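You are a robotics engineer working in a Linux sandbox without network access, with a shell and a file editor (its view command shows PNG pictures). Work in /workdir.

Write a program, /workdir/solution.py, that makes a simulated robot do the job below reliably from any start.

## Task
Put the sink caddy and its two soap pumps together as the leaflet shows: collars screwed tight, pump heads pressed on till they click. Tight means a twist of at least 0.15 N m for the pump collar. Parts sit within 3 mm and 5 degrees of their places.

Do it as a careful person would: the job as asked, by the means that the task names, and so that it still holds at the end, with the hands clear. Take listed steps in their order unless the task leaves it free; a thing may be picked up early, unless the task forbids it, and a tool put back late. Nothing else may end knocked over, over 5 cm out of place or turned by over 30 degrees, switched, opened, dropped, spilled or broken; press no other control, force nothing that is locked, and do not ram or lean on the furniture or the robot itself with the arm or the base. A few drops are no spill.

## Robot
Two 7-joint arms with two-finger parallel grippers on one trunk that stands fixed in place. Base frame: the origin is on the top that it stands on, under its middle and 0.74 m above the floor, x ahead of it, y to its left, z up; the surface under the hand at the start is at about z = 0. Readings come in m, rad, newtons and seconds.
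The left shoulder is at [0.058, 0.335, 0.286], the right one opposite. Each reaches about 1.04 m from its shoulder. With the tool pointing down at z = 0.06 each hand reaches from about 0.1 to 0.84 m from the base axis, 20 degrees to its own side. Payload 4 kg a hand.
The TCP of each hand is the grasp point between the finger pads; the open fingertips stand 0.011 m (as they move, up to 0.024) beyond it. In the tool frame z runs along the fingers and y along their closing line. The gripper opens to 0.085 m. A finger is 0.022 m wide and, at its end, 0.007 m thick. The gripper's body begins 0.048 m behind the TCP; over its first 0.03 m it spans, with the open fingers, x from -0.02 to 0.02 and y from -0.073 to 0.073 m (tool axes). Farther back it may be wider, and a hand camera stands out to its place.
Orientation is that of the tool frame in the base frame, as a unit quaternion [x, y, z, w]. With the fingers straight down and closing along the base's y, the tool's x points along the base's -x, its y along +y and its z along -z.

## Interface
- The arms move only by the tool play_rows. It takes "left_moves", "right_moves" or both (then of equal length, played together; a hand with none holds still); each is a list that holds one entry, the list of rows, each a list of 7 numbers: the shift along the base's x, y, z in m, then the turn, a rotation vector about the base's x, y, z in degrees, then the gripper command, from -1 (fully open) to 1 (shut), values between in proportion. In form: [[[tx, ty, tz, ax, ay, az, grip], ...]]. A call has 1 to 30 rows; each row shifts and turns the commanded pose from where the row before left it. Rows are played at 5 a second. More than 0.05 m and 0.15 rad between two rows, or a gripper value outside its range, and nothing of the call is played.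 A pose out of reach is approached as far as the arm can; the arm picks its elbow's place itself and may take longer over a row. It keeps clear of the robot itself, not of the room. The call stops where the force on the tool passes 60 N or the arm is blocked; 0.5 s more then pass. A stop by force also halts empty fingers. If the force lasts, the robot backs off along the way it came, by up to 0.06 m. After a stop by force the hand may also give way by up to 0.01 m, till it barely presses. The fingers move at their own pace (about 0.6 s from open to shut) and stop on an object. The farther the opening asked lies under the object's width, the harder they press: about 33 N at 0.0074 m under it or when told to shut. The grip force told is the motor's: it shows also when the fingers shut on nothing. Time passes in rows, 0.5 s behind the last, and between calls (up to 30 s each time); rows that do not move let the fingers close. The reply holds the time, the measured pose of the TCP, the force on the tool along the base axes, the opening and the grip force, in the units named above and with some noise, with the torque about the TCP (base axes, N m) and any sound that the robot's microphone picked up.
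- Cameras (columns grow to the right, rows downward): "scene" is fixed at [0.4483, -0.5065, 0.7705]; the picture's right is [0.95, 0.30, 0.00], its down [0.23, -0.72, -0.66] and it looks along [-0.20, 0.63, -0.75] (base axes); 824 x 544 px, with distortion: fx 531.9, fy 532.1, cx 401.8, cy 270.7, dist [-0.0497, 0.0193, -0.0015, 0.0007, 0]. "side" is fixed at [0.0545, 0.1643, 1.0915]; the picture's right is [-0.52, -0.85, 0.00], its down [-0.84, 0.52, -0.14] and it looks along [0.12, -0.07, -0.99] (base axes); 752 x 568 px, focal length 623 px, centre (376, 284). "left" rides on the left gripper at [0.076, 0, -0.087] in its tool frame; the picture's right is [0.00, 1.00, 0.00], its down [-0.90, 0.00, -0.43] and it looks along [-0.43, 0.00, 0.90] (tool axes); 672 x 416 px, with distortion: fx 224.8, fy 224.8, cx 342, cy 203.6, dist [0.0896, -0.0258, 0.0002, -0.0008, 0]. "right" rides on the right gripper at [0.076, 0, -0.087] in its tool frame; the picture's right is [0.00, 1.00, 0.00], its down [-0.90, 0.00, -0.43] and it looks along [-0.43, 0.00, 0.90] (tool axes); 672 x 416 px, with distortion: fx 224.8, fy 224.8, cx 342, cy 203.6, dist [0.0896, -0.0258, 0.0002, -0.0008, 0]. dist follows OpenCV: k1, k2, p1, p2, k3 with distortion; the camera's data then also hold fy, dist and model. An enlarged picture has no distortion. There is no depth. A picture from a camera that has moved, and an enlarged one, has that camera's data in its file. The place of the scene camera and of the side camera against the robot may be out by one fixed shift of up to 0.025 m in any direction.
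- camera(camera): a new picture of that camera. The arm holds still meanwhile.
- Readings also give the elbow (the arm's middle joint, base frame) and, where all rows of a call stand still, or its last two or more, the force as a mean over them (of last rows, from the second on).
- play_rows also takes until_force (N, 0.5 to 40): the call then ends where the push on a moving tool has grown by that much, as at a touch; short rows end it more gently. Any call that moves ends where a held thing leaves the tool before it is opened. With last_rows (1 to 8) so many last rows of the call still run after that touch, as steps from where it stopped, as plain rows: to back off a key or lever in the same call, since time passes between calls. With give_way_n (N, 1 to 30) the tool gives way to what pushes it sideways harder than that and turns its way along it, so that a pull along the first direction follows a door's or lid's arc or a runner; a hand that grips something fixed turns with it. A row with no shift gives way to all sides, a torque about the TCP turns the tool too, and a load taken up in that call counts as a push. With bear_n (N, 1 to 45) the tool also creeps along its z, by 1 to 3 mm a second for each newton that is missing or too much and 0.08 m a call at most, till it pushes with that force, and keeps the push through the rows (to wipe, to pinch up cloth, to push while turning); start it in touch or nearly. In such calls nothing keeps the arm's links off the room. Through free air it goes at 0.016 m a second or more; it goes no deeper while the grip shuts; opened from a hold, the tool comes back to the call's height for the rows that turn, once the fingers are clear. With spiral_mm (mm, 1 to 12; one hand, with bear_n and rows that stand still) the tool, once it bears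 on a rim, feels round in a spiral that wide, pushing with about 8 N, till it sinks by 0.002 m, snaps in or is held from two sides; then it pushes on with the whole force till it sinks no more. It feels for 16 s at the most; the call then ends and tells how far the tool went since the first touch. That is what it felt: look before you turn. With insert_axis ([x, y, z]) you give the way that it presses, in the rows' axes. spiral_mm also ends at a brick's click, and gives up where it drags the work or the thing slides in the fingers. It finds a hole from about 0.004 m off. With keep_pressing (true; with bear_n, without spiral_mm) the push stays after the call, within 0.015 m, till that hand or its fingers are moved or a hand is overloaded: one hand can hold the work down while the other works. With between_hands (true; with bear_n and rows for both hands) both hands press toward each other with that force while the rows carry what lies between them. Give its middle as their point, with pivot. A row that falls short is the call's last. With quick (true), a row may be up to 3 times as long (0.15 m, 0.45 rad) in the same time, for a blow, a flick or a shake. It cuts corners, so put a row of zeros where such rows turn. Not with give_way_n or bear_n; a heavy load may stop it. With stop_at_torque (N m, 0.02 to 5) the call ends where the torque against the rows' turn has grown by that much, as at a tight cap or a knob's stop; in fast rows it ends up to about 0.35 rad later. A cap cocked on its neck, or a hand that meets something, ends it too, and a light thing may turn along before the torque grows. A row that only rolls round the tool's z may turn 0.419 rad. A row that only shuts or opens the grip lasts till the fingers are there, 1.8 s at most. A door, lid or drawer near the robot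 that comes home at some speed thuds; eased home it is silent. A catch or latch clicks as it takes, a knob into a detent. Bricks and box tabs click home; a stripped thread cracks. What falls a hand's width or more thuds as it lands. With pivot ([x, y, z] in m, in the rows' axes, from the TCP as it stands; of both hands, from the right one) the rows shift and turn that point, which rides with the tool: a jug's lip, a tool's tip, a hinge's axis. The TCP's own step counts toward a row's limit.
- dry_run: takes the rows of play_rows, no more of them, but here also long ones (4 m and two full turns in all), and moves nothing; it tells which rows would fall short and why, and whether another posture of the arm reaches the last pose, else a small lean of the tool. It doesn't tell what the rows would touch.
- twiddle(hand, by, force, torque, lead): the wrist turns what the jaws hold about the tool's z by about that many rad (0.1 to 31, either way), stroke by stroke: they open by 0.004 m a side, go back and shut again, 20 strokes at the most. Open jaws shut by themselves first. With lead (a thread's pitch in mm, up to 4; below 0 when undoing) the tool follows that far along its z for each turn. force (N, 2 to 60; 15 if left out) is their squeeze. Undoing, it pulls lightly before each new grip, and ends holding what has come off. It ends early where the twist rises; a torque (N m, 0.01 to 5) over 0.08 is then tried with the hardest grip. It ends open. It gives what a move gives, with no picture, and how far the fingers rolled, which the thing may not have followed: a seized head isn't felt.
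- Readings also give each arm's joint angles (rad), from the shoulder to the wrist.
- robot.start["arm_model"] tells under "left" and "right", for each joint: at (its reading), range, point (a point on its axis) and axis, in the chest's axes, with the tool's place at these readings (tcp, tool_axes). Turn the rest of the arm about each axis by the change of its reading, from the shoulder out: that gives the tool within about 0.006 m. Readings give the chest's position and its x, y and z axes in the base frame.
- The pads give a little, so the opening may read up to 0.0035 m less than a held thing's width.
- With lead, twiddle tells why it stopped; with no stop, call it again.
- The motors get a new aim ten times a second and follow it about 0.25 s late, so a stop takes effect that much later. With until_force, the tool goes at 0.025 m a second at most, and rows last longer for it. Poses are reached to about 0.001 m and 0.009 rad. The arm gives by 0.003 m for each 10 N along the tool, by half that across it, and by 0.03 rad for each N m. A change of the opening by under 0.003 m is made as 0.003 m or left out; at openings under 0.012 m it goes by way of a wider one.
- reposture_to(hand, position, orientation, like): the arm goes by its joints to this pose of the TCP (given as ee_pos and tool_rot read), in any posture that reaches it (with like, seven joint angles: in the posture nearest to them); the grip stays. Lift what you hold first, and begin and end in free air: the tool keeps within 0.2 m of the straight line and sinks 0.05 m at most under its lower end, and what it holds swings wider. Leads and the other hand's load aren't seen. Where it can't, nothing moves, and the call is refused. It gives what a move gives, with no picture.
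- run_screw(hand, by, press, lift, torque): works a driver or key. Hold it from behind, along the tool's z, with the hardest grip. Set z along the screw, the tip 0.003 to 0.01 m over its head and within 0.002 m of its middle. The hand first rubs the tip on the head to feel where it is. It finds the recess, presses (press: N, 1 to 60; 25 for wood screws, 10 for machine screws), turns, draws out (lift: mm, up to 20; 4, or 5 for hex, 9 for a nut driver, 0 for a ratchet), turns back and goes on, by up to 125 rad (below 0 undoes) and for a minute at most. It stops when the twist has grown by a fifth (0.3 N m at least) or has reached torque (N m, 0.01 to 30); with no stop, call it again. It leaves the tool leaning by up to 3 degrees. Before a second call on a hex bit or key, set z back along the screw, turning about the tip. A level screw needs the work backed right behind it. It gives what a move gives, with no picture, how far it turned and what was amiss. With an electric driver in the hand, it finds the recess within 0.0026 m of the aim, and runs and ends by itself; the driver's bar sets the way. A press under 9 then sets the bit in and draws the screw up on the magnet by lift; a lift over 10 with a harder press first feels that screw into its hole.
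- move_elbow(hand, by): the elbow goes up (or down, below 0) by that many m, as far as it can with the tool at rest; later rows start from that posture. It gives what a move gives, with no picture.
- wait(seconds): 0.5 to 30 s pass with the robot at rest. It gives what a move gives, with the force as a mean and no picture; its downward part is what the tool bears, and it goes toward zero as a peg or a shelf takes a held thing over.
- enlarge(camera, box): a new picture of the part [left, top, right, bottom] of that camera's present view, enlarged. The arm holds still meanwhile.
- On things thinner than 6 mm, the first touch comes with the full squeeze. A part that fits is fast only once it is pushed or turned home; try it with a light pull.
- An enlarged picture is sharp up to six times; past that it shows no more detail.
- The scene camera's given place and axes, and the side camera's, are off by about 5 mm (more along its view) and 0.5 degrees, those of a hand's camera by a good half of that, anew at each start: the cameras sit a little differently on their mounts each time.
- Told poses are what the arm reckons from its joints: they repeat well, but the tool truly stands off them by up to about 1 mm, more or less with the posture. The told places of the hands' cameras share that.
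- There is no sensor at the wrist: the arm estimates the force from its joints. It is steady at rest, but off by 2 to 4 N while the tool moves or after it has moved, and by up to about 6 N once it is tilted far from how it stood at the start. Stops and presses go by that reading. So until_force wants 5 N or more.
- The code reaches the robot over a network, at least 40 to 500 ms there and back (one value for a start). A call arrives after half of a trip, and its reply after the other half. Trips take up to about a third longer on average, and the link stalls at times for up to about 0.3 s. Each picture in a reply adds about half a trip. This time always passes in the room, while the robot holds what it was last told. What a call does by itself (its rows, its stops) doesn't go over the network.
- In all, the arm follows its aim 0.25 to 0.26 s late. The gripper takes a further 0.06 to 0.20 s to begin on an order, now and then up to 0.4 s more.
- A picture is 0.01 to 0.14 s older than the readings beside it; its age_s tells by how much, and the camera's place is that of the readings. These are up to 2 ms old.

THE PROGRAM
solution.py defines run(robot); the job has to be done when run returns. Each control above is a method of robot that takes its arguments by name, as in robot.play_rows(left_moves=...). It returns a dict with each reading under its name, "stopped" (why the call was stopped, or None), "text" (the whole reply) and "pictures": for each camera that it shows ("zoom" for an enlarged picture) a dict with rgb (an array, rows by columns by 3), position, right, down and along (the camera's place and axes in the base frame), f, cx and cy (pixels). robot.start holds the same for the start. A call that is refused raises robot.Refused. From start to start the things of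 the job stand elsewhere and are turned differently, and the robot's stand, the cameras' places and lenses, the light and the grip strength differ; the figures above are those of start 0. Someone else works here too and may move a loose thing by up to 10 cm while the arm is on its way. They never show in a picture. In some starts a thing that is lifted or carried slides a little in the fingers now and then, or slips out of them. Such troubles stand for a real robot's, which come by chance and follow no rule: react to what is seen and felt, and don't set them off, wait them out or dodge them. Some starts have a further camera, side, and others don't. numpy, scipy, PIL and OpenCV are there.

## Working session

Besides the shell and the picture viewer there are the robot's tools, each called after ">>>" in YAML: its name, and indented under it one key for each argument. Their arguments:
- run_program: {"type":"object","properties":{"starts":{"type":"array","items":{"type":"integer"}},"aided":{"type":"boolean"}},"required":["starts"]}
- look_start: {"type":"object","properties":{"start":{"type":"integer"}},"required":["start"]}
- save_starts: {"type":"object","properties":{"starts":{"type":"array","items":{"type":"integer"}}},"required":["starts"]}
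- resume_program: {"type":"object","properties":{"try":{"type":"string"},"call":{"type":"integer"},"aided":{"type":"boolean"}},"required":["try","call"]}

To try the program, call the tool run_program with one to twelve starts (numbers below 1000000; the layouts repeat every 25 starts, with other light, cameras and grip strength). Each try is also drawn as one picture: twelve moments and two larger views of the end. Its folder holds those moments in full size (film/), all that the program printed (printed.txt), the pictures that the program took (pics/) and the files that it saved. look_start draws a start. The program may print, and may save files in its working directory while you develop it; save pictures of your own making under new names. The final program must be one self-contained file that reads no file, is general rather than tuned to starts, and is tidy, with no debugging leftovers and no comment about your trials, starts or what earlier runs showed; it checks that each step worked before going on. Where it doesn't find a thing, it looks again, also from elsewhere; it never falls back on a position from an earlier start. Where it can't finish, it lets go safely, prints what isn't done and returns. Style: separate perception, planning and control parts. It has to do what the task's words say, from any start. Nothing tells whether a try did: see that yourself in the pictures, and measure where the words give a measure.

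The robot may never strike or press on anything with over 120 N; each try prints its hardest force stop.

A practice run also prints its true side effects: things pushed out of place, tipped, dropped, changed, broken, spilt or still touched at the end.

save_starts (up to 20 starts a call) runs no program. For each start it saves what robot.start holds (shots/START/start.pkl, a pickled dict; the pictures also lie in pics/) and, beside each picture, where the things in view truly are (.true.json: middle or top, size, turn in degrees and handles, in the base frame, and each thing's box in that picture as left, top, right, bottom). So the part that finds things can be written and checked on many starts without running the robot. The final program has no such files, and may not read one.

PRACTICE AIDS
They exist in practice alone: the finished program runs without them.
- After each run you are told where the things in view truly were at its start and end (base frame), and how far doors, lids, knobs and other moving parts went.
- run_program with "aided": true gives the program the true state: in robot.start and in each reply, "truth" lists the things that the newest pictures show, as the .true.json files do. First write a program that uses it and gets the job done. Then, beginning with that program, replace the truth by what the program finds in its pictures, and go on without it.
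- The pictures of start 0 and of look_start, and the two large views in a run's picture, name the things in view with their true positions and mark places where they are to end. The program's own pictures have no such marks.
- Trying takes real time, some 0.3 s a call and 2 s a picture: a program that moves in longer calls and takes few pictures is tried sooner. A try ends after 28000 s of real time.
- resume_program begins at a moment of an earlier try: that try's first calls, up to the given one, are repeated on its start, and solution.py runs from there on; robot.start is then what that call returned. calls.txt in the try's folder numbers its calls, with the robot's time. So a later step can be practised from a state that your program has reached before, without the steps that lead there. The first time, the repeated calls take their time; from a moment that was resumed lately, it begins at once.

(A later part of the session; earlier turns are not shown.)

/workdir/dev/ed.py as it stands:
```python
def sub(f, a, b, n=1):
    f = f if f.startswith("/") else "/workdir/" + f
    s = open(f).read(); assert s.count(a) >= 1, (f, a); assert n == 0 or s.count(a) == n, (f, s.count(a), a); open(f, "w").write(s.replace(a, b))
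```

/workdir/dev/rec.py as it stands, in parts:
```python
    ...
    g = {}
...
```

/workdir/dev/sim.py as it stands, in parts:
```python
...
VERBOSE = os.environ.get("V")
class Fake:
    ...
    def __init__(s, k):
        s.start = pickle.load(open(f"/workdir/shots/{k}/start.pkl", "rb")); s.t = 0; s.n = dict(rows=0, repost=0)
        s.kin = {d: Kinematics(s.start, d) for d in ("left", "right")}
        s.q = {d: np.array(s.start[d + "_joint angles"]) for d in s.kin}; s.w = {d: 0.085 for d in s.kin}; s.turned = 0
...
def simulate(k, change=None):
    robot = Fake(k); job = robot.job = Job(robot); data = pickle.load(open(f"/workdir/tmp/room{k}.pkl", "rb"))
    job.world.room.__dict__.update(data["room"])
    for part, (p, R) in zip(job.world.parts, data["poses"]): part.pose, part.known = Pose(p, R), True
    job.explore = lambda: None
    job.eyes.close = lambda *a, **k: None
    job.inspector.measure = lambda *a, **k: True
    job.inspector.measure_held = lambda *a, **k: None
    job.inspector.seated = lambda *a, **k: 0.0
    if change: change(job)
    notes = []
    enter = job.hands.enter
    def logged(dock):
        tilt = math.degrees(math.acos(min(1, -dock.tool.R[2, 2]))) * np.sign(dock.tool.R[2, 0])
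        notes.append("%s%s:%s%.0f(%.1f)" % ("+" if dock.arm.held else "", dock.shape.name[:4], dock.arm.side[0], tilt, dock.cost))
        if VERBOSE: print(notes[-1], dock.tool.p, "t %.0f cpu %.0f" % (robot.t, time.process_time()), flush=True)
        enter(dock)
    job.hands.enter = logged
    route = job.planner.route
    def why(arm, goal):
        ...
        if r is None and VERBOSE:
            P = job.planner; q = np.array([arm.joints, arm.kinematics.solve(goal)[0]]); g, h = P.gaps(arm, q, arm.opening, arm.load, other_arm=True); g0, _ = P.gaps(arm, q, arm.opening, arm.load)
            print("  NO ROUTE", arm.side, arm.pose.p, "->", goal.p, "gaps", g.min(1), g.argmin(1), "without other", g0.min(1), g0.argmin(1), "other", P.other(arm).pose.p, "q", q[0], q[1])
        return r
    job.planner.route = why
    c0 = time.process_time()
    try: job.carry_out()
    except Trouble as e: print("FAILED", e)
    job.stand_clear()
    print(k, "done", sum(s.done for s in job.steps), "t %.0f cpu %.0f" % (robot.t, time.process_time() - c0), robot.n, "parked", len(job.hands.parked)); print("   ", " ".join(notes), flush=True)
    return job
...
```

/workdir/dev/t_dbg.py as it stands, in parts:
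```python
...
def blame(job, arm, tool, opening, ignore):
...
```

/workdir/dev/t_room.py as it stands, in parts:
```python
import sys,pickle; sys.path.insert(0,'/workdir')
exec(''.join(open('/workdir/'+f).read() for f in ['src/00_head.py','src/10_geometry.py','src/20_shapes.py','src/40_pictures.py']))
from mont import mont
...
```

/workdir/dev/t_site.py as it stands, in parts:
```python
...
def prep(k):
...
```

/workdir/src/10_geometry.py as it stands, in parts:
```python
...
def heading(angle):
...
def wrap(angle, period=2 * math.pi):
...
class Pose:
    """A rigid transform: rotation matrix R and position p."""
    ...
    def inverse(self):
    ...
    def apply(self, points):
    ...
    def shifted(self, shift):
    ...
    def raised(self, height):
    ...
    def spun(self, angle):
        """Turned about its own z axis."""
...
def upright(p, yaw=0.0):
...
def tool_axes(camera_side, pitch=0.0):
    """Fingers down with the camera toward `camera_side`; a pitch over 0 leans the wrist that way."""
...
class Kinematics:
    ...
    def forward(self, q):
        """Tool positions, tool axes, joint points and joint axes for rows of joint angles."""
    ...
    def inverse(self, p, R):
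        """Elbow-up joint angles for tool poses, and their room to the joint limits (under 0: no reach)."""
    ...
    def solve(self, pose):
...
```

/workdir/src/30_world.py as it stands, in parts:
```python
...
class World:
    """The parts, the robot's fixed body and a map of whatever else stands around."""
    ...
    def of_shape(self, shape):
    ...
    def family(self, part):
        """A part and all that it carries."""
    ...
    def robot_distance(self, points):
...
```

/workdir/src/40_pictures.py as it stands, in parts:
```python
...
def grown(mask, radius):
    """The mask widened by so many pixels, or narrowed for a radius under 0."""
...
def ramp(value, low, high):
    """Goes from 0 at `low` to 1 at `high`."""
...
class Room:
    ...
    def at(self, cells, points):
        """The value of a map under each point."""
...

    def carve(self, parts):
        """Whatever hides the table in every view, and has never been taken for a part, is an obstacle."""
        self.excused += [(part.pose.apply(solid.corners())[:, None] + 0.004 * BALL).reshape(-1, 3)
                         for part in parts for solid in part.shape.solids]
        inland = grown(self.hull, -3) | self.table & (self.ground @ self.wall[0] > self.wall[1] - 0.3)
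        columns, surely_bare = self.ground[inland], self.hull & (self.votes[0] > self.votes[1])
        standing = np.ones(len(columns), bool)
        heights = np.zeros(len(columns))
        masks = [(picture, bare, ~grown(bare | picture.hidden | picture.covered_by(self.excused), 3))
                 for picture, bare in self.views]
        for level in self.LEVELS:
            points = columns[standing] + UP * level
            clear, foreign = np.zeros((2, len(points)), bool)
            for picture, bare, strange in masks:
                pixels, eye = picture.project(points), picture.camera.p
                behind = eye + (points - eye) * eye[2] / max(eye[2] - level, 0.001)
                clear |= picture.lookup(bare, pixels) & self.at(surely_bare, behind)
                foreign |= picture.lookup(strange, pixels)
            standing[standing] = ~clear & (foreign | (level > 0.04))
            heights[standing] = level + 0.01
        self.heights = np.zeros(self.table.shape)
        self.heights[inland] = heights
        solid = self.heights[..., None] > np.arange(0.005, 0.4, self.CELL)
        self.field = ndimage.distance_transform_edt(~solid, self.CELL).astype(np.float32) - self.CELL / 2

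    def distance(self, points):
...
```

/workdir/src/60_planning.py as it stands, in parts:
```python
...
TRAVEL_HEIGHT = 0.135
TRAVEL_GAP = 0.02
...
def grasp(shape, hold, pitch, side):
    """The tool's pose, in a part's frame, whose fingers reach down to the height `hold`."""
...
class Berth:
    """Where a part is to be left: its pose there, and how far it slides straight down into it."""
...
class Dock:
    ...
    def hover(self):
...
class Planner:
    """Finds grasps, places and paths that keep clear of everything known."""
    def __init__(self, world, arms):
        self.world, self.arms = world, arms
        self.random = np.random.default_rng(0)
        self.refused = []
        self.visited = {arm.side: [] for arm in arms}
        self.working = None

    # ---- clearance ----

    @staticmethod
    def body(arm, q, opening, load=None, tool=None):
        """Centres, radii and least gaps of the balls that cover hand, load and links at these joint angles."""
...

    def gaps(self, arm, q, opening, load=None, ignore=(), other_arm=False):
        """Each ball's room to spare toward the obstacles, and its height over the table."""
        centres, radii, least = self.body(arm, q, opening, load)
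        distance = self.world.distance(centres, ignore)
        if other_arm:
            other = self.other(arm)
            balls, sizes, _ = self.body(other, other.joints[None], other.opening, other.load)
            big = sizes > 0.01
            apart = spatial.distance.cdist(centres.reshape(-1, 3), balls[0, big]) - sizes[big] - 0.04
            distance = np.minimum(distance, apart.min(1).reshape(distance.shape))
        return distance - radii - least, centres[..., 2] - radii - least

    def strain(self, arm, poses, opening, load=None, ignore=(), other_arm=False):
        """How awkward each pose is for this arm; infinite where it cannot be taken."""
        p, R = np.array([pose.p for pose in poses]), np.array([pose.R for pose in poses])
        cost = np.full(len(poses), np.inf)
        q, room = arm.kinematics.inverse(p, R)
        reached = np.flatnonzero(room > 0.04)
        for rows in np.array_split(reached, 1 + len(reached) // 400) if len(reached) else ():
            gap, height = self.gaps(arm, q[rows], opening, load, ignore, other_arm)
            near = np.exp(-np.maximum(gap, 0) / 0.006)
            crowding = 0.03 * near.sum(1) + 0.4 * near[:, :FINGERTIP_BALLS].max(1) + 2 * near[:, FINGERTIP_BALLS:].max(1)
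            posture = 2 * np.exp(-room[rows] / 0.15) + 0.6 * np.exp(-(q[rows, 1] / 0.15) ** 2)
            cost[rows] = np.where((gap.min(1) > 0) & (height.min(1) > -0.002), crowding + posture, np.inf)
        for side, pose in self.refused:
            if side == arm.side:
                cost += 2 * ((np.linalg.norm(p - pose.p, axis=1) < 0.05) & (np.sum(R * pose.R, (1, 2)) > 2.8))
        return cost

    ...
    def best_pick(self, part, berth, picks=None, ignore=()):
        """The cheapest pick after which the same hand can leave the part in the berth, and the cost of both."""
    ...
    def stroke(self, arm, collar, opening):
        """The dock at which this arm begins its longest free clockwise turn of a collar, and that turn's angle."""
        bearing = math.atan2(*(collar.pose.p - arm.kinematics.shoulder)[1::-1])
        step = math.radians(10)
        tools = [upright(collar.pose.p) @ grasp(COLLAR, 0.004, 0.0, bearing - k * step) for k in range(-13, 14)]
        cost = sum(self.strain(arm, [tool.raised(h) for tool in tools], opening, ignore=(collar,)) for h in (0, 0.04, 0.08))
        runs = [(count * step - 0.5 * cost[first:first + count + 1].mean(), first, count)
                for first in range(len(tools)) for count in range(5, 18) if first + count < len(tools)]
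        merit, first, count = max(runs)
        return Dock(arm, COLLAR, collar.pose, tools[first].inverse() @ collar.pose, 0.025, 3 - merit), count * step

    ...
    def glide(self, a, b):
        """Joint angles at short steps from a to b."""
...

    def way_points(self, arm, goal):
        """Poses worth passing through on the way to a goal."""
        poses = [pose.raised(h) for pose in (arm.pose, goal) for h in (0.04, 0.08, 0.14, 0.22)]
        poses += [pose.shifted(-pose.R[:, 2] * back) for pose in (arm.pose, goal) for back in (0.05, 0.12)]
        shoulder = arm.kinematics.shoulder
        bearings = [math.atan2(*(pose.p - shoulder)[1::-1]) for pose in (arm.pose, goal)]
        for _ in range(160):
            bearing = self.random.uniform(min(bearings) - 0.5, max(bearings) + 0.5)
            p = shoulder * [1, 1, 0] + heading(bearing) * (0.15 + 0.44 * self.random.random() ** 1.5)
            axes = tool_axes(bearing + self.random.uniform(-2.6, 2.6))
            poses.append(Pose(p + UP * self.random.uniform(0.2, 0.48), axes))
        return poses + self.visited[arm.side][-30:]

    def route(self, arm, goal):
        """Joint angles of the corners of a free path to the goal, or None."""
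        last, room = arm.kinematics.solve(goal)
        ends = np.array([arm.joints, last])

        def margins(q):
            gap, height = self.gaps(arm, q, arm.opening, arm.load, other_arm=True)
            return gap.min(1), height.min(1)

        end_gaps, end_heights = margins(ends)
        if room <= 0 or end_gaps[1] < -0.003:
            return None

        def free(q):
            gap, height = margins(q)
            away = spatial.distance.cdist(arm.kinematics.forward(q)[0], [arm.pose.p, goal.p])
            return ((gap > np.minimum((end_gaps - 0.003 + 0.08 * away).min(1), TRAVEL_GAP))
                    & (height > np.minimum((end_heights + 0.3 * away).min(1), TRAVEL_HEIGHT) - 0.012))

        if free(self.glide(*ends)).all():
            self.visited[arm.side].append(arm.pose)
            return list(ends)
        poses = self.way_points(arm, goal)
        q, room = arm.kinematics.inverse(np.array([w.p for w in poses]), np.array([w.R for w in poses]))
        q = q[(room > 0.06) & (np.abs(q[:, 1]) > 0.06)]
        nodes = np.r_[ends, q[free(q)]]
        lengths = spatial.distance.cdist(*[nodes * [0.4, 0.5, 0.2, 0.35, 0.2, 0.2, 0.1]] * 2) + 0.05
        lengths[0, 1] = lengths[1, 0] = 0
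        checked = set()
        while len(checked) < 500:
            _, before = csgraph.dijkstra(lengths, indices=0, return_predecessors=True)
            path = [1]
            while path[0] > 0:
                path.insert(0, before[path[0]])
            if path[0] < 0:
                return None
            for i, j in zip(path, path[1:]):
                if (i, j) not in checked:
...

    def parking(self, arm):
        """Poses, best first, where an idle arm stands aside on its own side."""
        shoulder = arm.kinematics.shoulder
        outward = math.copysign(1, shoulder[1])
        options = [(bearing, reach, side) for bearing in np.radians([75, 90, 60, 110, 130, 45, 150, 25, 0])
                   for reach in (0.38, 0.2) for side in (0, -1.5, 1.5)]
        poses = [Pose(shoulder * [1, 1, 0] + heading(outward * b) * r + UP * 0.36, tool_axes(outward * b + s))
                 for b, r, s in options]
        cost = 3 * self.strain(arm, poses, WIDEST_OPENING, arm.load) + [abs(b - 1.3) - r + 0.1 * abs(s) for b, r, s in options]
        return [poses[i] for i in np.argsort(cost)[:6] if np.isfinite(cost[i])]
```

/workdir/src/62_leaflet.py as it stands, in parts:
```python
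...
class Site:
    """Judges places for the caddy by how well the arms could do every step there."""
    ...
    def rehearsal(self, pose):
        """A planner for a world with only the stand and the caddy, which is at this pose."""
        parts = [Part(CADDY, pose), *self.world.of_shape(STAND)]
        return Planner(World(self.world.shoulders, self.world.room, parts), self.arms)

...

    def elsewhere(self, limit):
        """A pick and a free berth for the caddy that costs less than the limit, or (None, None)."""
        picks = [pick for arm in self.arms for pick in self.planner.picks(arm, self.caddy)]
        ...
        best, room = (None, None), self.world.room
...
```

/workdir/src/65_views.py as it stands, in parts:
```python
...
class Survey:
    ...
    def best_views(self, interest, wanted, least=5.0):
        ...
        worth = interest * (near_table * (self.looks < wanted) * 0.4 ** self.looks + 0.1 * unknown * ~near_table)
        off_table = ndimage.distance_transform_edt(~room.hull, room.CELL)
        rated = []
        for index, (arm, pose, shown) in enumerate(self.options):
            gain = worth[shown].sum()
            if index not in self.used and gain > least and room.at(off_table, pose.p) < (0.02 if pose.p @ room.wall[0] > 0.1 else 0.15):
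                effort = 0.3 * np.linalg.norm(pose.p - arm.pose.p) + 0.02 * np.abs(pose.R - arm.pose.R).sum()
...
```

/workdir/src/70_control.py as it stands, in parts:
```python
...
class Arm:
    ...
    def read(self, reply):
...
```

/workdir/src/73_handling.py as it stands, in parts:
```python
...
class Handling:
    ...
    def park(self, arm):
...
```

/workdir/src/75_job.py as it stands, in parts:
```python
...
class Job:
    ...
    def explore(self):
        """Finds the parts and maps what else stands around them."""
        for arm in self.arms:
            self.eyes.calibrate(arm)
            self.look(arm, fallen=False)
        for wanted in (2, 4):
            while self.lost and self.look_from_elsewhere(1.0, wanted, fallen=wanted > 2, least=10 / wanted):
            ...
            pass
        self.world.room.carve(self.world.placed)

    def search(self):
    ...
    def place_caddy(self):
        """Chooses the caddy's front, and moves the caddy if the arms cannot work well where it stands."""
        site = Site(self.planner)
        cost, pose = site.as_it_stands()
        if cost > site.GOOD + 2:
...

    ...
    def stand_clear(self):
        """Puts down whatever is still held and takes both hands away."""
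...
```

```bash
cd /workdir/dev; export OMP_NUM_THREADS=1; python3 - <<'EOF'
from ed import sub
P = "src/60_planning.py"
sub(P, '''        self.working = None

''', '''        self.working = None
        self.aside = {}

''')
sub(P, '''    def gaps(self, arm, q, opening, load=None, ignore=(), other_arm=False):
        """Each ball's room to spare toward the obstacles, and its height over the table."""
        centres, radii, least = self.body(arm, q, opening, load)
        distance = self.world.distance(centres, ignore)
        if other_arm:
            other = self.other(arm)
            balls, sizes, _ = self.body(other, other.joints[None], other.opening, other.load)
            big = sizes > 0.01
            apart = spatial.distance.cdist(centres.reshape(-1, 3), balls[0, big]) - sizes[big] - 0.04
            distance = np.minimum(distance, apart.min(1).reshape(distance.shape))
        return distance - radii - least, centres[..., 2] - radii - least
''', '''    def gaps(self, arm, q, opening, load=None, ignore=(), other_arm=False):
        """Each ball's room to spare toward the obstacles, and its height over the table.

        The other arm counts where it is now if `other_arm` is set, and else where it stands aside."""
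        centres, radii, least = self.body(arm, q, opening, load)
        distance, other = self.world.distance(centres, ignore), self.other(arm)
        joints = other.joints if other_arm else self.aside.get(other.side)
        if joints is not None:
            balls, sizes, _ = self.body(other, joints[None], other.opening)
            big = sizes > 0.011
            apart = spatial.distance.cdist(centres.reshape(-1, 3), balls[0, big]) - sizes[big] - 0.02
            distance = np.minimum(distance, apart.min(1).reshape(distance.shape))
        return distance - radii - least, centres[..., 2] - radii - least
''')
sub(P, '''                cost += 2 * ((np.linalg.norm(p - pose.p, axis=1) < 0.05) & (np.sum(R * pose.R, (1, 2)) > 2.8))''',
 '''                cost += (np.linalg.norm(p - pose.p, axis=1) < 0.05) * (1 + 3 * (np.sum(R * pose.R, (1, 2)) > 2.8))''')
sub(P, "for k in range(-13, 14)]", "for k in range(-15, 16)]")
sub(P, '''        for _ in range(160):
''', '''        for pose in (arm.pose, goal) * 40:
            shift, spin = self.random.normal(size=(2, 3)) * [[0.07, 0.07, 0.04], [0.15, 0.15, 0.6]]
            poses.append(Pose(pose.p + shift + UP * 0.04, Rotation.from_rotvec(spin).as_matrix() @ pose.R))
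        for _ in range(160):
''')
sub(P, "while len(checked) < 500:", "while len(checked) < 900:")
sub(P, '''        options = [(bearing, reach, side) for bearing in np.radians([75, 90, 60, 110, 130, 45, 150, 25, 0])
                   for reach in (0.38, 0.2) for side in (0, -1.5, 1.5)]
        poses = [Pose(shoulder * [1, 1, 0] + heading(outward * b) * r + UP * 0.36, tool_axes(outward * b + s))
                 for b, r, s in options]
        cost = 3 * self.strain(arm, poses, WIDEST_OPENING, arm.load) + [abs(b - 1.3) - r + 0.1 * abs(s) for b, r, s in options]
        return [poses[i] for i in np.argsort(cost)[:6] if np.isfinite(cost[i])]''',
'''        options = [(bearing, reach, side) for bearing in np.radians([75, 90, 60, 110, 130, 45, 150, 25, 0])
                   for reach in (0.46, 0.4, 0.33, 0.2) for side in (0, -1.5, 1.5)]
        poses = [Pose(shoulder * [1, 1, 0] + heading(outward * b) * r + UP * 0.36, tool_axes(outward * b + s))
                 for b, r, s in options]
        cost = self.strain(arm, poses, WIDEST_OPENING, arm.load) + [abs(b - 1.3) - 4 * r + 0.1 * abs(s) for b, r, s in options]
        cost += 6 * self.world.room.off_table(np.array([pose.p for pose in poses]))
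        best = [poses[i] for i in np.argsort(cost)[:6] if np.isfinite(cost[i])]
        if best:
            self.aside[arm.side] = arm.kinematics.solve(best[0])[0]
        return best''')
R = "src/40_pictures.py"
sub(R, '''    def carve(self, parts):''', '''    def off_table(self, points):
        """How far each point is from standing over the table."""
        return self.at(ndimage.distance_transform_edt(~self.hull, self.CELL), points)

    def carve(self, parts):''')
sub(R, '''        self.heights[inland] = heights
''', '''        self.heights[inland] = heights
        shaded = np.min([part.distance(self.ground + UP * 0.01) for part in parts], 0) < 0.03
        self.heights[shaded & (ndimage.maximum_filter(self.heights, 9) < 0.13)] = 0
''')
V = "src/65_views.py"
sub(V, '''        off_table = ndimage.distance_transform_edt(~room.hull, room.CELL)
''', '''        off_table = room.off_table(np.array([pose.p for _, pose, _ in self.options]))
''')
sub(V, "room.at(off_table, pose.p) <", "off_table[index] <")
L = "src/62_leaflet.py"
sub(L, '''        return Planner(World(self.world.shoulders, self.world.room, parts), self.arms)''',
'''        planner = Planner(World(self.world.shoulders, self.world.room, parts), self.arms)
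        planner.aside = self.planner.aside
        return planner''')
s = open("/workdir/" + L).read(); i = s.index("    def elsewhere")
open("/workdir/" + L, "w").write(s[:i] + '''    def open_places(self):
        """Free poses for the caddy, the more promising first: roomy, well within reach and not far away."""
        room = self.world.room
        below = self.world.distance(room.ground + UP * 0.015, (self.caddy,)) * grown(room.hull, -3)
        above = np.minimum(room.distance(room.ground + UP * 0.21), self.world.robot_distance(room.ground + UP * 0.25))
        reach = np.min([np.abs(np.linalg.norm((room.ground - s)[..., :2], axis=-1) - 0.42) for s in self.world.shoulders], 0)
        ease = ramp(above, 0.06, 0.16) * ramp(reach, 0.22, 0.12)
        spots = room.ground[::2, ::2][below[::2, ::2] > 0.05]
        places = []
        for yaw in np.arange(12) * math.pi / 12:
            clearance = room.at(below, spots[:, None] + upright(0 * UP, yaw).apply(CADDY.corners)).min(1)
            merit = (room.at(ease, spots + POCKET * heading(yaw)) * room.at(ease, spots - POCKET * heading(yaw))
                     + 12 * np.minimum(clearance, 0.045) - 0.4 * np.linalg.norm(spots - self.caddy.pose.p, axis=1))
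            places.append(np.c_[spots, np.full(len(spots), yaw), merit][clearance > 0.015])
        places = np.concatenate(places)
        while len(places):
            best = places[places[:, 4].argmax()]
            yield upright(best[:3], best[3])
            places = places[np.linalg.norm(places[:, :3] - best[:3], axis=1) + 0.1 * np.abs(wrap(places[:, 3] - best[3], math.pi)) > 0.05]

    def elsewhere(self, limit):
        """A pick and a free berth for the caddy that costs less than the limit, or (None, None)."""
        picks = [pick for arm in self.arms for pick in self.planner.picks(arm, self.caddy)]
        best = (None, None)
        for pose in itertools.islice(self.open_places(), 20 * bool(picks)):
            berth = Berth(CADDY, pose)
            pick, _ = self.planner.best_pick(self.caddy, berth, picks)
            cost = min(self.cost(pose.spun(a)) for a in (0, math.pi)) if pick else np.inf
            if cost < limit:
                best, limit = (pick, berth), cost
            if limit < self.GOOD:
                break
        return best
''')
sub("src/75_job.py", '''        self.world.room.carve(self.world.placed)
''', '''        self.world.room.carve(self.world.placed)
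''')
sub("src/75_job.py", '''        site = Site(self.planner)
''', '''        for arm in self.arms:
            self.planner.parking(arm)
        site = Site(self.planner)
''')
sub("dev/sim.py", '''    job.explore = lambda: None
''', '''    job.explore = lambda: None
    site_cost = Site.cost
    def cost(self, pose):
        c = site_cost(self, pose)
        if VERBOSE: print("site", pose.p, "%.0f" % math.degrees(pose.yaw), c)
        return c
    Site.cost = cost
''')
sub("dev/sim.py", "    job.stand_clear()\n", "    job.stand_clear(); Site.cost = site_cost\n")
EOF
python3 mkrooms.py > /dev/null
timeout 550 python3 sim.py 0 1 2 3 4 5 > /tmp/a.txt 2>&1 & timeout 550 python3 sim.py 6 7 8 9 10 11 > /tmp/b.txt 2>&1; wait; cat /tmp/a.txt /tmp/b.txt | uniq -c
```

```text
      1 0 done 14 t 700 cpu 29 {'rows': 0, 'repost': 17} parked 2
      1     ambe:r0(0.6) +ambe:r0(0.1) gree:l0(0.5) +gree:l0(0.2) barr:l0(0.2) +barr:l0(0.9) barr:l0(0.0) +barr:l0(0.5) spri:r0(0.5) +spri:r0(0.5) spri:r-15(0.6) +spri:r-15(0.8) plun:l0(0.7) +plun:l0(0.6) plun:l0(0.8) +plun:l0(0.2) coll:r0(0.5) +coll:r0(0.8) coll:r0(0.4) coll:r-15(1.0) +coll:r-15(1.3) coll:r0(0.4) head:r15(0.6) +head:r15(1.2) head:l0(2.1) +head:l0(0.8) cup:r-15(1.1) +cup:r-15(0.4) cup:r-0(0.1) +cup:r-0(2.0) brus:r0(0.6) +brus:r0(0.4)
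      1 1 done 14 t 725 cpu 46 {'rows': 0, 'repost': 28} parked 2
      1     ambe:r0(0.8) +ambe:r0(0.3) gree:r-15(0.5) +gree:r-15(1.8) barr:r0(0.3) +barr:r0(0.6) barr:r-15(0.6) +barr:r-15(1.7) spri:r0(0.1) +spri:r0(0.7) spri:l30(1.2) +spri:l30(1.2) plun:r-15(1.8) +plun:r-15(0.5) plun:r-15(1.8) +plun:r-15(1.4) coll:r0(0.2) +coll:r0(1.0) coll:r-0(0.6) coll:l30(1.2) +coll:l30(1.5) coll:r-0(2.4) head:r0(0.2) +head:r0(1.1) head:r0(0.6) +head:r0(2.8) cup:l-30(1.4) +cup:l-30(0.9) cup:r-0(0.9) +cup:r-0(3.3) brus:l45(1.6) +brus:l45(2.0)
      1 2 done 14 t 682 cpu 24 {'rows': 0, 'repost': 13} parked 2
      1     ambe:r-45(2.2) +ambe:r-45(2.5) gree:r-15(1.1) +gree:r-15(1.0) barr:r0(0.1) +barr:r0(0.7) barr:r15(0.4) +barr:r15(1.3) spri:r0(0.3) +spri:r0(0.6) spri:r15(0.8) +spri:r15(1.3) plun:r0(0.3) +plun:r0(0.3) plun:r-15(0.9) +plun:r-15(1.1) coll:r0(0.2) +coll:r0(1.0) coll:r0(2.8) coll:r-15(0.9) +coll:r-15(1.7) coll:r0(1.7) head:r15(0.6) +head:r15(1.1) head:r0(1.3) +head:r0(2.6) cup:r0(0.2) +cup:r0(2.6) brus:l45(1.6) +brus:l45(2.0)
      1 Setback: the right arm has no free way there.
      1 Setback: the left arm has no free way there.
      2 Setback: the right arm has no free way there.
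      2 Setback: the left arm has no free way there.
      1 Setback: the right arm has no free way there.
      3 Setback: the left arm has no free way there.
      1 FAILED too many setbacks
      1 3 done 1 t 53 cpu 102 {'rows': 0, 'repost': 3} parked 2
      1     ambe:r0(0.5) +ambe:r0(0.4) gree:r30(1.3) gree:l-15(1.7) gree:r-30(2.0) gree:r30(2.7) gree:l30(2.0) gree:l-15(2.7) gree:r-30(3.2) gree:l-45(3.3) gree:l-45(2.9) gree:l30(3.4)
      1 4 done 14 t 708 cpu 36 {'rows': 0, 'repost': 18} parked 2
      1     ambe:r0(0.4) +ambe:r0(0.1) gree:l-15(0.9) +gree:l-15(1.1) barr:l0(0.1) +barr:l0(1.2) barr:l-15(0.5) +barr:l-15(1.3) spri:r0(0.5) +spri:r0(0.5) spri:l-15(1.4) +spri:l-15(1.3) plun:l0(0.5) +plun:l0(0.9) plun:l15(1.1) +plun:l15(1.4) coll:r0(0.4) +coll:r0(0.8) coll:r0(0.4) coll:r-30(1.4) +coll:r-30(1.7) coll:l-0(2.0) head:r0(0.5) +head:r0(0.7) head:r15(1.4) +head:r15(1.5) cup:r-30(1.2) +cup:r-30(1.0) cup:r-0(0.1) +cup:r-0(2.3) brus:l0(0.4) +brus:l0(2.2)
      1 Setback: the right arm has no free way there.
      1 Setback: the left arm has no free way there.
      1 Setback: the right arm has no free way there.
      2 Setback: the left arm has no free way there.
      4 Setback: the right arm has no free way there.
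      1 Setback: the left arm has no free way there.
      1 FAILED too many setbacks
      1 5 done 11 t 633 cpu 160 {'rows': 0, 'repost': 23} parked 2
      1     ambe:r0(0.7) +ambe:r0(0.1) gree:r0(0.3) +gree:r0(0.2) barr:l15(0.9) +barr:l15(1.0) barr:l15(0.6) +barr:l15(0.9) spri:l0(0.2) +spri:l0(1.0) spri:r15(0.9) +spri:r15(0.8) plun:l0(1.3) +plun:l0(0.7) plun:l0(1.2) +plun:l0(0.5) coll:l15(0.6) +coll:l15(1.4) coll:r0(0.4) coll:r-15(1.2) +coll:r-15(1.3) coll:r0(0.5) head:r0(0.3) +head:r0(0.7) head:r15(0.7) head:l0(0.8) head:r-15(1.3) head:l0(1.7) head:l-30(2.1) head:r30(2.4) head:r15(2.7) head:r-30(2.5) head:r-15(3.0) head:l-30(2.6)
      1 6 done 14 t 670 cpu 28 {'rows': 0, 'repost': 21} parked 2
      1     ambe:r-15(1.8) +ambe:r-15(0.5) gree:r0(0.1) +gree:r0(0.9) barr:r0(0.2) +barr:r0(0.4) barr:r0(0.1) +barr:r0(1.2) spri:r0(0.7) +spri:r0(0.5) spri:l45(1.8) +spri:l45(1.5) plun:r0(0.8) +plun:r0(0.2) plun:r15(0.9) +plun:r15(0.8) coll:r0(2.3) +coll:r0(0.8) coll:r-0(0.4) coll:r-45(2.1) +coll:r-45(1.9) coll:r0(1.1) head:r0(0.2) +head:r0(0.6) head:l45(3.8) +head:l45(2.1) cup:r0(2.3) +cup:r0(2.2) brus:l45(1.6) +brus:l45(2.3)
     10 Setback: no hand can get at the head for the green bottle.
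      1 FAILED too many setbacks
      1 7 done 11 t 586 cpu 22 {'rows': 0, 'repost': 16} parked 2
      1     cadd:r-45(2.6) +cadd:r-45(1.7) ambe:r-15(0.7) +ambe:r-15(0.7) gree:r0(0.1) +gree:r0(0.7) barr:r-15(0.7) +barr:r-15(0.9) barr:r-15(0.7) +barr:r-15(0.8) spri:r0(0.1) +spri:r0(1.0) spri:r-15(1.1) +spri:r-15(1.0) plun:r-30(1.9) +plun:r-30(1.0) plun:r-15(2.4) +plun:r-15(0.6) coll:r0(0.2) +coll:r0(1.3) coll:r-0(0.8) coll:r0(0.5) +coll:r0(1.3) coll:r-0(0.8) head:r0(0.9) +head:r0(1.5)
      1 8 done 14 t 712 cpu 23 {'rows': 0, 'repost': 33} parked 2
      1     ambe:l0(0.5) +ambe:l0(0.1) gree:r0(0.4) +gree:r0(0.3) barr:r-15(0.8) +barr:r-15(1.2) barr:r-15(1.3) +barr:r-15(0.8) spri:l0(0.5) +spri:l0(0.5) spri:r-15(1.5) +spri:r-15(1.0) plun:r-30(2.6) +plun:r-30(1.0) plun:r-30(3.2) +plun:r-30(0.9) coll:l0(0.5) +coll:l0(0.8) coll:l-0(0.4) coll:r0(1.1) +coll:r0(0.9) coll:r-0(0.4) head:r-15(0.6) +head:r-15(1.8) head:r0(0.2) +head:r0(0.8) cup:r0(0.1) +cup:r0(2.5) brus:r0(0.2) +brus:r0(0.7)
      1 9 done 14 t 794 cpu 28 {'rows': 0, 'repost': 46} parked 2
      1     ambe:l0(1.0) +ambe:l0(0.1) gree:r15(1.0) +gree:r15(1.5) barr:l30(1.5) +barr:l30(1.0) barr:l30(0.9) +barr:l30(1.2) spri:l0(0.2) +spri:l0(0.5) spri:r0(0.6) +spri:r0(0.9) plun:r-30(3.3) +plun:r-30(1.2) plun:r-30(3.5) +plun:r-30(1.0) coll:l0(0.7) +coll:l0(0.8) coll:l0(0.4) coll:r0(0.4) +coll:r0(1.3) coll:r-0(2.1) head:l15(1.4) +head:l15(0.9) head:l-15(2.3) +head:l-15(1.1) cup:r0(0.4) +cup:r0(4.0) brus:l0(0.5) +brus:l0(0.6)
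      1 10 done 14 t 647 cpu 22 {'rows': 0, 'repost': 19} parked 2
      1     ambe:r0(0.4) +ambe:r0(0.4) gree:r-30(1.0) +gree:r-30(1.6) barr:r0(0.1) +barr:r0(0.7) barr:r-15(0.5) +barr:r-15(1.7) spri:r0(0.1) +spri:r0(0.7) spri:l30(1.5) +spri:l30(1.2) plun:r0(0.7) +plun:r0(0.4) plun:r-15(1.0) +plun:r-15(1.6) coll:r0(0.1) +coll:r0(1.1) coll:r-0(0.6) coll:r-45(2.7) +coll:r-45(2.1) coll:r-0(2.3) head:r0(0.1) +head:r0(1.1) head:r-45(2.8) +head:r-45(2.2) cup:r0(1.2) +cup:r0(3.5) brus:r-30(2.3) +brus:r-30(3.7)
      1 11 done 14 t 695 cpu 41 {'rows': 0, 'repost': 15} parked 2
      1     cadd:r0(0.4) +cadd:r0(0.1) ambe:r0(0.1) +ambe:r0(0.2) gree:r0(0.1) +gree:r0(0.1) barr:r0(0.2) +barr:r0(0.4) barr:r0(0.1) +barr:r0(0.4) spri:l0(1.3) +spri:l0(0.5) spri:l-30(3.4) +spri:l-30(1.4) plun:l0(0.5) +plun:l0(0.1) plun:l0(1.0) +plun:l0(0.1) coll:l0(0.1) +coll:l0(0.8) coll:l0(0.4) coll:l15(1.3) +coll:l15(1.3) coll:l-0(0.4) head:l0(0.5) +head:l0(0.7) head:l-15(1.1) +head:l-15(1.0) cup:r-15(1.0) +cup:r-15(0.4) cup:r-0(0.1) +cup:r-0(2.0) brus:l-45(2.3) +brus:l-45(2.1)
```

```bash
cd /workdir/dev; export OMP_NUM_THREADS=1; cat > t_dbg2.py <<'EOF'
from t_dbg import *
job = prep(3); P = job.planner
for a in job.arms: P.parking(a)
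part = job.world.of_shape(GREEN_BOTTLE)[0]; print(part.pose.p)
for arm in job.arms:
    job.hands.park(P.other(arm)); job.hands.park(arm)
    pick = P.picks(arm, part)[0]; q, room = arm.kinematics.solve(pick.hover); print(arm.side, arm.pose.p, arm.joints, "->", pick.hover.p, q)
    poses = P.way_points(arm, pick.hover)
    qq, room = arm.kinematics.inverse(np.array([w.p for w in poses]), np.array([w.R for w in poses]))
    ok = (room > 0.06) & (np.abs(qq[:, 1]) > 0.06); g, h = P.gaps(arm, qq, arm.opening, None, other_arm=True)
    print(len(poses), (room > 0.06).sum(), ok.sum(), (ok & (g.min(1) > 0.02)).sum())
    sel = ok & (g.min(1) > 0.02) & (h.min(1) > 0.123); o = np.argsort(qq[sel, 0])
    print(" ".join("%.2f/%.2f" % (a, b) for a, b in qq[sel][o][:, :2]))
    s = arm.kinematics.shoulder
    for r in (0.13, 0.16, 0.19, 0.22, 0.25, 0.28):
        b = math.atan2(-s[1], -0.09 - s[0])
        print(r, [blame(job, arm, Pose(s * [1, 1, 0] + heading(b) * r + UP * z, tool_axes(b + 1.57)), 0.06, ()) for z in (0.2, 0.28, 0.36, 0.44, 0.52)])
EOF
python3 t_dbg2.py
```

```text
[-0.141  0.018  0.   ]
left [0.29  0.729 0.36 ] [-1.241  0.375 -0.298  1.239  0.105  1.543 -0.088] -> [-0.147  0.019  0.218] [ 2.449  0.501  0.     1.632  0.365  1.408 -2.494]
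253 230 214 160
-1.53/0.38 -1.47/-0.29 -1.46/0.44 -1.42/0.38 -1.42/-0.08 -1.37/0.17 -1.32/0.07 -1.30/0.18 -1.28/0.09 -1.27/0.35 -1.25/0.38 -1.22/0.44 -1.21/-0.24 -1.20/-0.32 -1.19/0.18 -1.17/0.26 -1.17/0.07 -1.17/0.39 -1.16/0.30 -1.16/0.20 -1.14/0.65 -1.12/0.35 -1.11/-0.10 -1.11/-0.12 -1.09/-0.20 -1.05/0.36 -1.05/0.42 -1.05/0.27 -1.05/0.36 -1.05/0.36 -1.05/0.38 -1.05/0.37 -1.03/0.62 -1.02/0.65 -1.01/-0.11 -1.00/0.09 -0.99/-0.34 -0.99/0.16 -0.96/0.21 -0.95/0.53 -0.93/-0.07 -0.93/0.45 -0.92/-0.08 -0.92/0.37 -0.92/0.44 -0.91/0.40 -0.91/-0.09 -0.87/0.48 -0.87/0.29 -0.86/0.09 -0.86/0.07 -0.84/0.17 -0.83/0.29 -0.77/0.19 -0.72/-0.35 -0.63/-0.36 -0.61/-0.17 -0.60/0.18 -0.55/0.33 -0.47/-0.21 -0.42/0.08 -0.36/0.32 -0.35/0.31 -0.32/0.08 -0.32/0.17 -0.31/0.16 -0.22/0.53 -0.14/0.41 -0.12/-0.35 -0.12/-0.17 -0.11/-0.23 -0.08/-0.17 -0.05/0.20 -0.05/0.38 0.01/-0.37 0.02/0.61 0.12/0.56 0.13/0.23 0.19/-0.12 0.24/-0.35 0.25/-0.17 0.28/-0.33 0.34/-0.14 0.42/-0.36 0.43/-0.22 0.62/-0.11 0.70/-0.08 0.73/0.30 0.74/0.50 0.76/0.06 0.77/-0.09 0.79/-0.34 0.80/0.35 0.82/-0.29 0.83/-0.39 0.83/-0.22 0.85/0.16 0.86/-0.19 0.88/-0.14 0.88/0.34 0.97/0.21 1.01/-0.35 1.07/-0.38 1.10/-0.10 1.15/0.64 1.17/-0.35 1.17/-0.28 1.23/-0.40 1.27/0.44 1.27/-0.18 1.28/0.10 1.32/-0.16 1.34/-0.36 1.38/-0.24 1.40/-0.36 1.42/-0.29 1.48/0.21 1.52/-0.07 1.54/-0.39 1.61/-0.20 1.61/-0.19 1.62/-0.18 1.72/-0.35 1.84/-0.31 1.88/-0.22 1.89/-0.33 1.89/-0.19 1.90/-0.25 2.03/-0.35 2.11/-0.29 2.23/-0.23 2.23/-0.39 2.26/-0.21 2.31/-0.07 2.38/0.43 2.38/-0.25 2.40/0.20 2.44/0.60 2.45/0.72 2.47/0.51 2.47/0.60 2.47/0.69 2.48/0.64 2.49/0.49 2.49/0.50 2.50/0.70 2.52/0.54 2.52/0.55 2.53/0.51 2.55/0.51 2.56/0.70 2.58/0.63 2.59/0.65 2.60/0.59 2.61/-0.11 2.62/-0.18 2.62/-0.16 2.63/0.17 2.73/0.43 2.88/0.32
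0.13 ['robot-26/26', 'robot-12/23', 'robot26/3', 'part33/47', 'reach-0.02']
0.16 ['robot4/26', 'robot17/23', 'part33/47', 'part33/47', 'reach0.01']
0.19 ['part33/47', 'part33/47', 'part33/47', 'part33/47', 'reach0.03']
0.22 ['robot32/46', 'part33/47', 'part33/47', 'part33/47', 'part33/47']
0.25 ['robot8/46', 'robot5/46', 'robot9/46', 'robot17/40', 'robot27/40']
0.28 ['robot-5/57', 'robot-19/46', 'robot-21/46', 'robot-13/40', 'robot-1/39']
right [ 0.112 -0.523  0.36 ] [-1.172 -0.278  0.097  1.915  0.027  1.504 -1.545] -> [-0.147  0.019  0.218] [2.353 0.592 0.    1.471 0.329 1.499 0.608]
255 244 222 98
-2.41/-0.58 -2.00/-0.13 -1.89/-0.25 -1.82/-0.19 -1.76/-0.16 -1.71/-0.21 -1.69/-0.25 -1.65/-0.20 -1.65/-0.33 -1.40/-0.34 -1.39/-0.31 -1.37/-0.27 -1.35/-0.31 -1.32/-0.27 -1.32/-0.27 -1.32/-0.26 -1.32/-0.24 -1.32/-0.22 -1.26/-0.44 -1.16/-0.38 -1.09/-0.35 -1.02/-0.50 -0.59/-0.42 -0.54/-0.36 -0.02/-0.20 0.20/-0.33 0.24/-0.19 0.26/-0.29 0.27/-0.33 0.41/-0.08 0.42/-0.37 0.42/-0.39 0.55/0.33 0.57/0.13 0.57/-0.33 0.60/-0.35 0.61/0.09 0.61/-0.11 0.62/0.35 0.67/0.10 0.67/0.34 0.68/-0.24 0.79/0.37 0.80/0.21 0.82/-0.29 0.84/0.35 0.86/-0.10 0.86/-0.07 0.87/0.51 0.93/0.49 0.94/-0.10 1.01/-0.38 1.04/0.42 1.06/0.10 1.13/0.48 1.19/0.46 1.25/0.37 1.25/-0.37 1.31/-0.30 1.41/0.42 1.48/0.50 1.50/-0.22 1.55/-0.18 1.57/-0.36 1.63/-0.13 1.69/-0.23 1.74/-0.22 1.77/-0.34 1.77/-0.24 1.90/-0.35 1.95/-0.19 2.12/-0.28 2.13/-0.38 2.13/-0.33 2.26/-0.18 2.31/-0.30 2.35/-0.30 2.38/-0.19 2.38/0.59 2.42/0.66 2.42/0.61 2.42/0.63 2.42/0.54 2.43/-0.33 2.45/-0.34 2.49/0.95 2.52/0.54 2.52/0.48 2.53/0.59 2.55/0.45 2.55/-0.27 2.55/0.24 2.56/0.43 2.56/-0.32 2.59/-0.16 2.62/0.18 2.66/0.33 2.71/0.58
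0.13 ['robot-26/26', 'robot-12/23', 'robot26/3', 'part33/47', 'reach-0.02']
0.16 ['robot4/26', 'robot17/23', 'part33/47', 'part33/47', 'reach0.01']
0.19 ['part33/47', 'part33/47', 'part33/47', 'part33/47', 'reach0.03']
0.22 ['robot32/40', 'part33/47', 'part33/47', 'part33/47', 'part33/47']
0.25 ['robot8/40', 'robot5/40', 'robot9/40', 'robot17/46', 'robot27/46']
0.28 ['robot-6/57', 'robot-19/40', 'robot-21/40', 'robot-13/46', 'robot-1/45']
```

```bash
cd /workdir/dev; export OMP_NUM_THREADS=1; python3 - <<'EOF'
from ed import sub
P = "src/60_planning.py"
s = open("/workdir/" + P).read()
i, j = s.index("    def way_points"), s.index("    def parking")
s = s[:i] + '''    def way_points(self, arm, goal):
        """Poses worth passing through on the way to a goal: near both ends, drawn in, and anywhere between."""
        post = arm.kinematics.shoulder * [1, 1, 0]
        poses, bearings = [], []
        for end in (arm.pose, goal):
            bearings.append(math.atan2(*(end.p - post)[1::-1]))
            poses += [end.raised(height) for height in (0.04, 0.08, 0.14, 0.22)]
            poses += [end.shifted(-end.R[:, 2] * back) for back in (0.05, 0.12)]
            poses += [Pose(post + heading(bearings[-1]) * reach + UP * 0.3, axes)
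                      for reach in (0.19, 0.23) for axes in (end.R, tool_axes(end.yaw))]
            for shift, spin in self.random.normal(size=(30, 2, 3)) * [[0.07, 0.07, 0.04], [0.15, 0.15, 0.6]]:
                poses.append(Pose(end.p + shift + UP * 0.04, Rotation.from_rotvec(spin).as_matrix() @ end.R))
        for _ in range(200):
            bearing = self.random.uniform(min(bearings) - 0.5, max(bearings) + 0.5)
            p = post + heading(bearing) * (0.15 + 0.44 * self.random.random() ** 1.5)
            axes = tool_axes(bearing + self.random.uniform(-2.6, 2.6))
            poses.append(Pose(p + UP * self.random.uniform(0.2, 0.48), axes))
        return poses + self.visited[arm.side][-30:]

    @staticmethod
    def shortest_way(nodes, linked):
        """Indices that lead from the first node to the second over near neighbours that are `linked`, or None."""
        lengths = spatial.distance.cdist(*[nodes * [0.4, 0.5, 0.2, 0.35, 0.2, 0.2, 0.1]] * 2) + 0.01
        near = lengths.argsort(1).argsort(1) < np.r_[50, 50, np.full(len(nodes) - 2, 14)][:, None]
        lengths *= near | near.T
        for _ in range(600):
            _, before = csgraph.dijkstra(lengths, indices=0, return_predecessors=True)
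            way = [1]
            while way[0] > 0:
                way.insert(0, before[way[0]])
            if way[0] < 0:
                return None
            broken = [(i, j) for i, j in zip(way, way[1:]) if not linked(i, j)]
            if not broken:
                return way
            for i, j in broken:
                lengths[i, j] = lengths[j, i] = 0
        return None

    def route(self, arm, goal):
        """Joint angles of the corners of a free path to the goal, or None."""
        last, room = arm.kinematics.solve(goal)
        nodes = np.array([arm.joints, last])

        def margins(q):
            gap, height = self.gaps(arm, q, arm.opening, arm.load, other_arm=True)
            return gap.min(1), height.min(1)

        end_gaps, end_heights = margins(nodes)
        if room <= 0 or end_gaps[1] < -0.003:
            return None

        def free(q):
            gap, height = margins(q)
            away = spatial.distance.cdist(arm.kinematics.forward(q)[0], [arm.pose.p, goal.p])
            return ((gap > np.minimum((end_gaps - 0.003 + 0.08 * away).min(1), TRAVEL_GAP))
                    & (height > np.minimum((end_heights + 0.3 * away).min(1), TRAVEL_HEIGHT) - 0.012))

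        @functools.cache
        def linked(i, j):
            return free(self.glide(nodes[i], nodes[j])).all()

        way = [0, 1]
        if not linked(0, 1):
            poses = self.way_points(arm, goal)
            q, room = arm.kinematics.inverse(np.array([w.p for w in poses]), np.array([w.R for w in poses]))
            q = q[(room > 0.06) & (np.abs(q[:, 1]) > 0.06)]
            nodes = np.r_[nodes, q[free(q)]]
            way = self.shortest_way(nodes, linked)
            if way is None:
                return None
        corners = [0]
        while corners[-1] != 1:
            corners.append(next(j for j in reversed(way) if linked(corners[-1], j)))
        self.visited[arm.side] += [Pose(*pose) for pose in zip(*arm.kinematics.forward(nodes[corners[:-1]])[:2])]
        return list(nodes[corners])

''' + s[j:]
open("/workdir/" + P, "w").write(s)
EOF
timeout 550 python3 sim.py 3 > /tmp/a.txt 2>&1 & timeout 550 python3 sim.py 5 > /tmp/b.txt 2>&1; wait; cat /tmp/a.txt /tmp/b.txt | uniq -c
cat > t_dbg3.py <<'EOF'
from t_dbg import *
job = simulate(7); P = job.planner
step = job.steps[11]; fitted = [s.part for s in job.steps]
part, = [p for p in job.world.of_shape(HEAD) if p not in fitted]; print(part.pose.p, math.degrees(part.pose.yaw), job.caddy.pose.p, math.degrees(job.caddy.pose.yaw))
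print([(p.shape.name, p.pose.p[:2]) for p in job.world.parts if np.linalg.norm(p.pose.p - part.pose.p) < 0.2])
for arm in job.arms:
    print(arm.side, [(round(p.cost, 1), np.degrees(p.family[1:]).round()) for p in P.picks(arm, part)][:8])
    for s in (0, 180, 90, -90): print(s, [blame(job, arm, part.pose @ grasp(HEAD, 0.004, math.radians(p), math.radians(s)), 0.04, (part,)) for p in (0, 15, -15, 30, -30, 45, -45, 60, -60)])
EOF
python3 t_dbg3.py | tail -12
```

```text
      1 3 done 14 t 787 cpu 30 {'rows': 0, 'repost': 33} parked 2
      1     ambe:r0(0.5) +ambe:r0(0.4) gree:r30(1.3) +gree:r30(1.0) barr:l-15(1.1) +barr:l-15(1.0) barr:l-30(1.1) +barr:l-30(1.4) spri:r0(0.4) +spri:r0(0.5) spri:l-15(0.9) +spri:l-15(1.2) plun:l0(0.6) +plun:l0(1.0) plun:l15(1.7) +plun:l15(1.1) coll:r0(0.4) +coll:r0(0.9) coll:r0(0.5) coll:r0(0.9) +coll:r0(0.8) coll:r-0(0.4) head:r0(0.8) +head:r0(0.9) head:l-15(1.3) +head:l-15(1.5) cup:r-15(1.1) +cup:r-15(0.6) cup:r0(0.2) +cup:r0(2.1) brus:l0(0.3) +brus:l0(1.9)
      1 5 done 14 t 804 cpu 24 {'rows': 0, 'repost': 40} parked 2
      1     ambe:r0(0.7) +ambe:r0(0.1) gree:r0(0.3) +gree:r0(0.2) barr:l15(0.9) +barr:l15(1.0) barr:l15(0.6) +barr:l15(0.9) spri:l0(0.2) +spri:l0(1.0) spri:r15(0.9) +spri:r15(0.8) plun:l0(1.3) +plun:l0(0.7) plun:l0(1.2) +plun:l0(0.5) coll:l15(0.6) +coll:l15(1.4) coll:r0(0.4) coll:r-15(1.2) +coll:r-15(1.3) coll:r0(0.5) head:r0(0.3) +head:r0(0.7) head:r15(0.7) +head:r15(1.1) cup:l0(4.4) +cup:l0(2.5) brus:r30(1.2) +brus:r30(2.3)
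[ 0.035 -0.452  0.   ] 79.0 [ 0.06 -0.63  0.  ] 0.0
[('caddy', array([ 0.06, -0.63])), ('barrel', array([-0.016, -0.63 ])), ('amber bottle', array([-0.016, -0.63 ])), ('head', array([ 0.035, -0.452]))]
left []
0 ['reach-1.00', 'robot-89/57', 'reach-1.00', 'robot-108/57', 'reach-1.00', 'robot-99/15', 'reach-1.00', 'robot-88/11', 'reach-1.00']
180 ['reach-1.00', 'reach-1.00', 'robot-89/57', 'reach-1.00', 'robot-108/57', 'reach-1.00', 'robot-99/15', 'reach-1.00', 'robot-88/11']
90 ['reach-1.00', 'reach-1.00', 'reach-1.00', 'reach-1.00', 'reach-1.00', 'reach-1.00', 'reach-1.00', 'reach-1.00', 'reach-1.00']
-90 ['reach-1.00', 'reach-1.00', 'reach-1.00', 'reach-1.00', 'reach-1.00', 'reach-1.00', 'reach-1.00', 'reach-1.00', 'reach-1.00']
right []
0 ['reach-0.38', 'reach-1.00', 'reach-0.10', 'reach-1.00', 'reach-0.09', 'reach-0.52', 'reach-0.09', 'reach-0.18', 'reach-0.09']
180 ['reach-0.38', 'reach-0.10', 'reach-1.00', 'part-2/12', 'reach-1.00', 'part-33/17', 'reach-0.51', 'part-52/16', 'reach-0.18']
90 ['reach-0.38', 'reach-0.29', 'reach-0.29', 'reach-0.12', 'reach-0.12', 'robot17/39', 'robot17/45', 'robot23/37', 'reach0.02']
-90 ['reach-0.38', 'reach-0.30', 'reach-0.29', 'reach-0.12', 'reach-0.12', 'part-12/12', 'robot17/31', 'part-36/12', 'reach0.01']
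```

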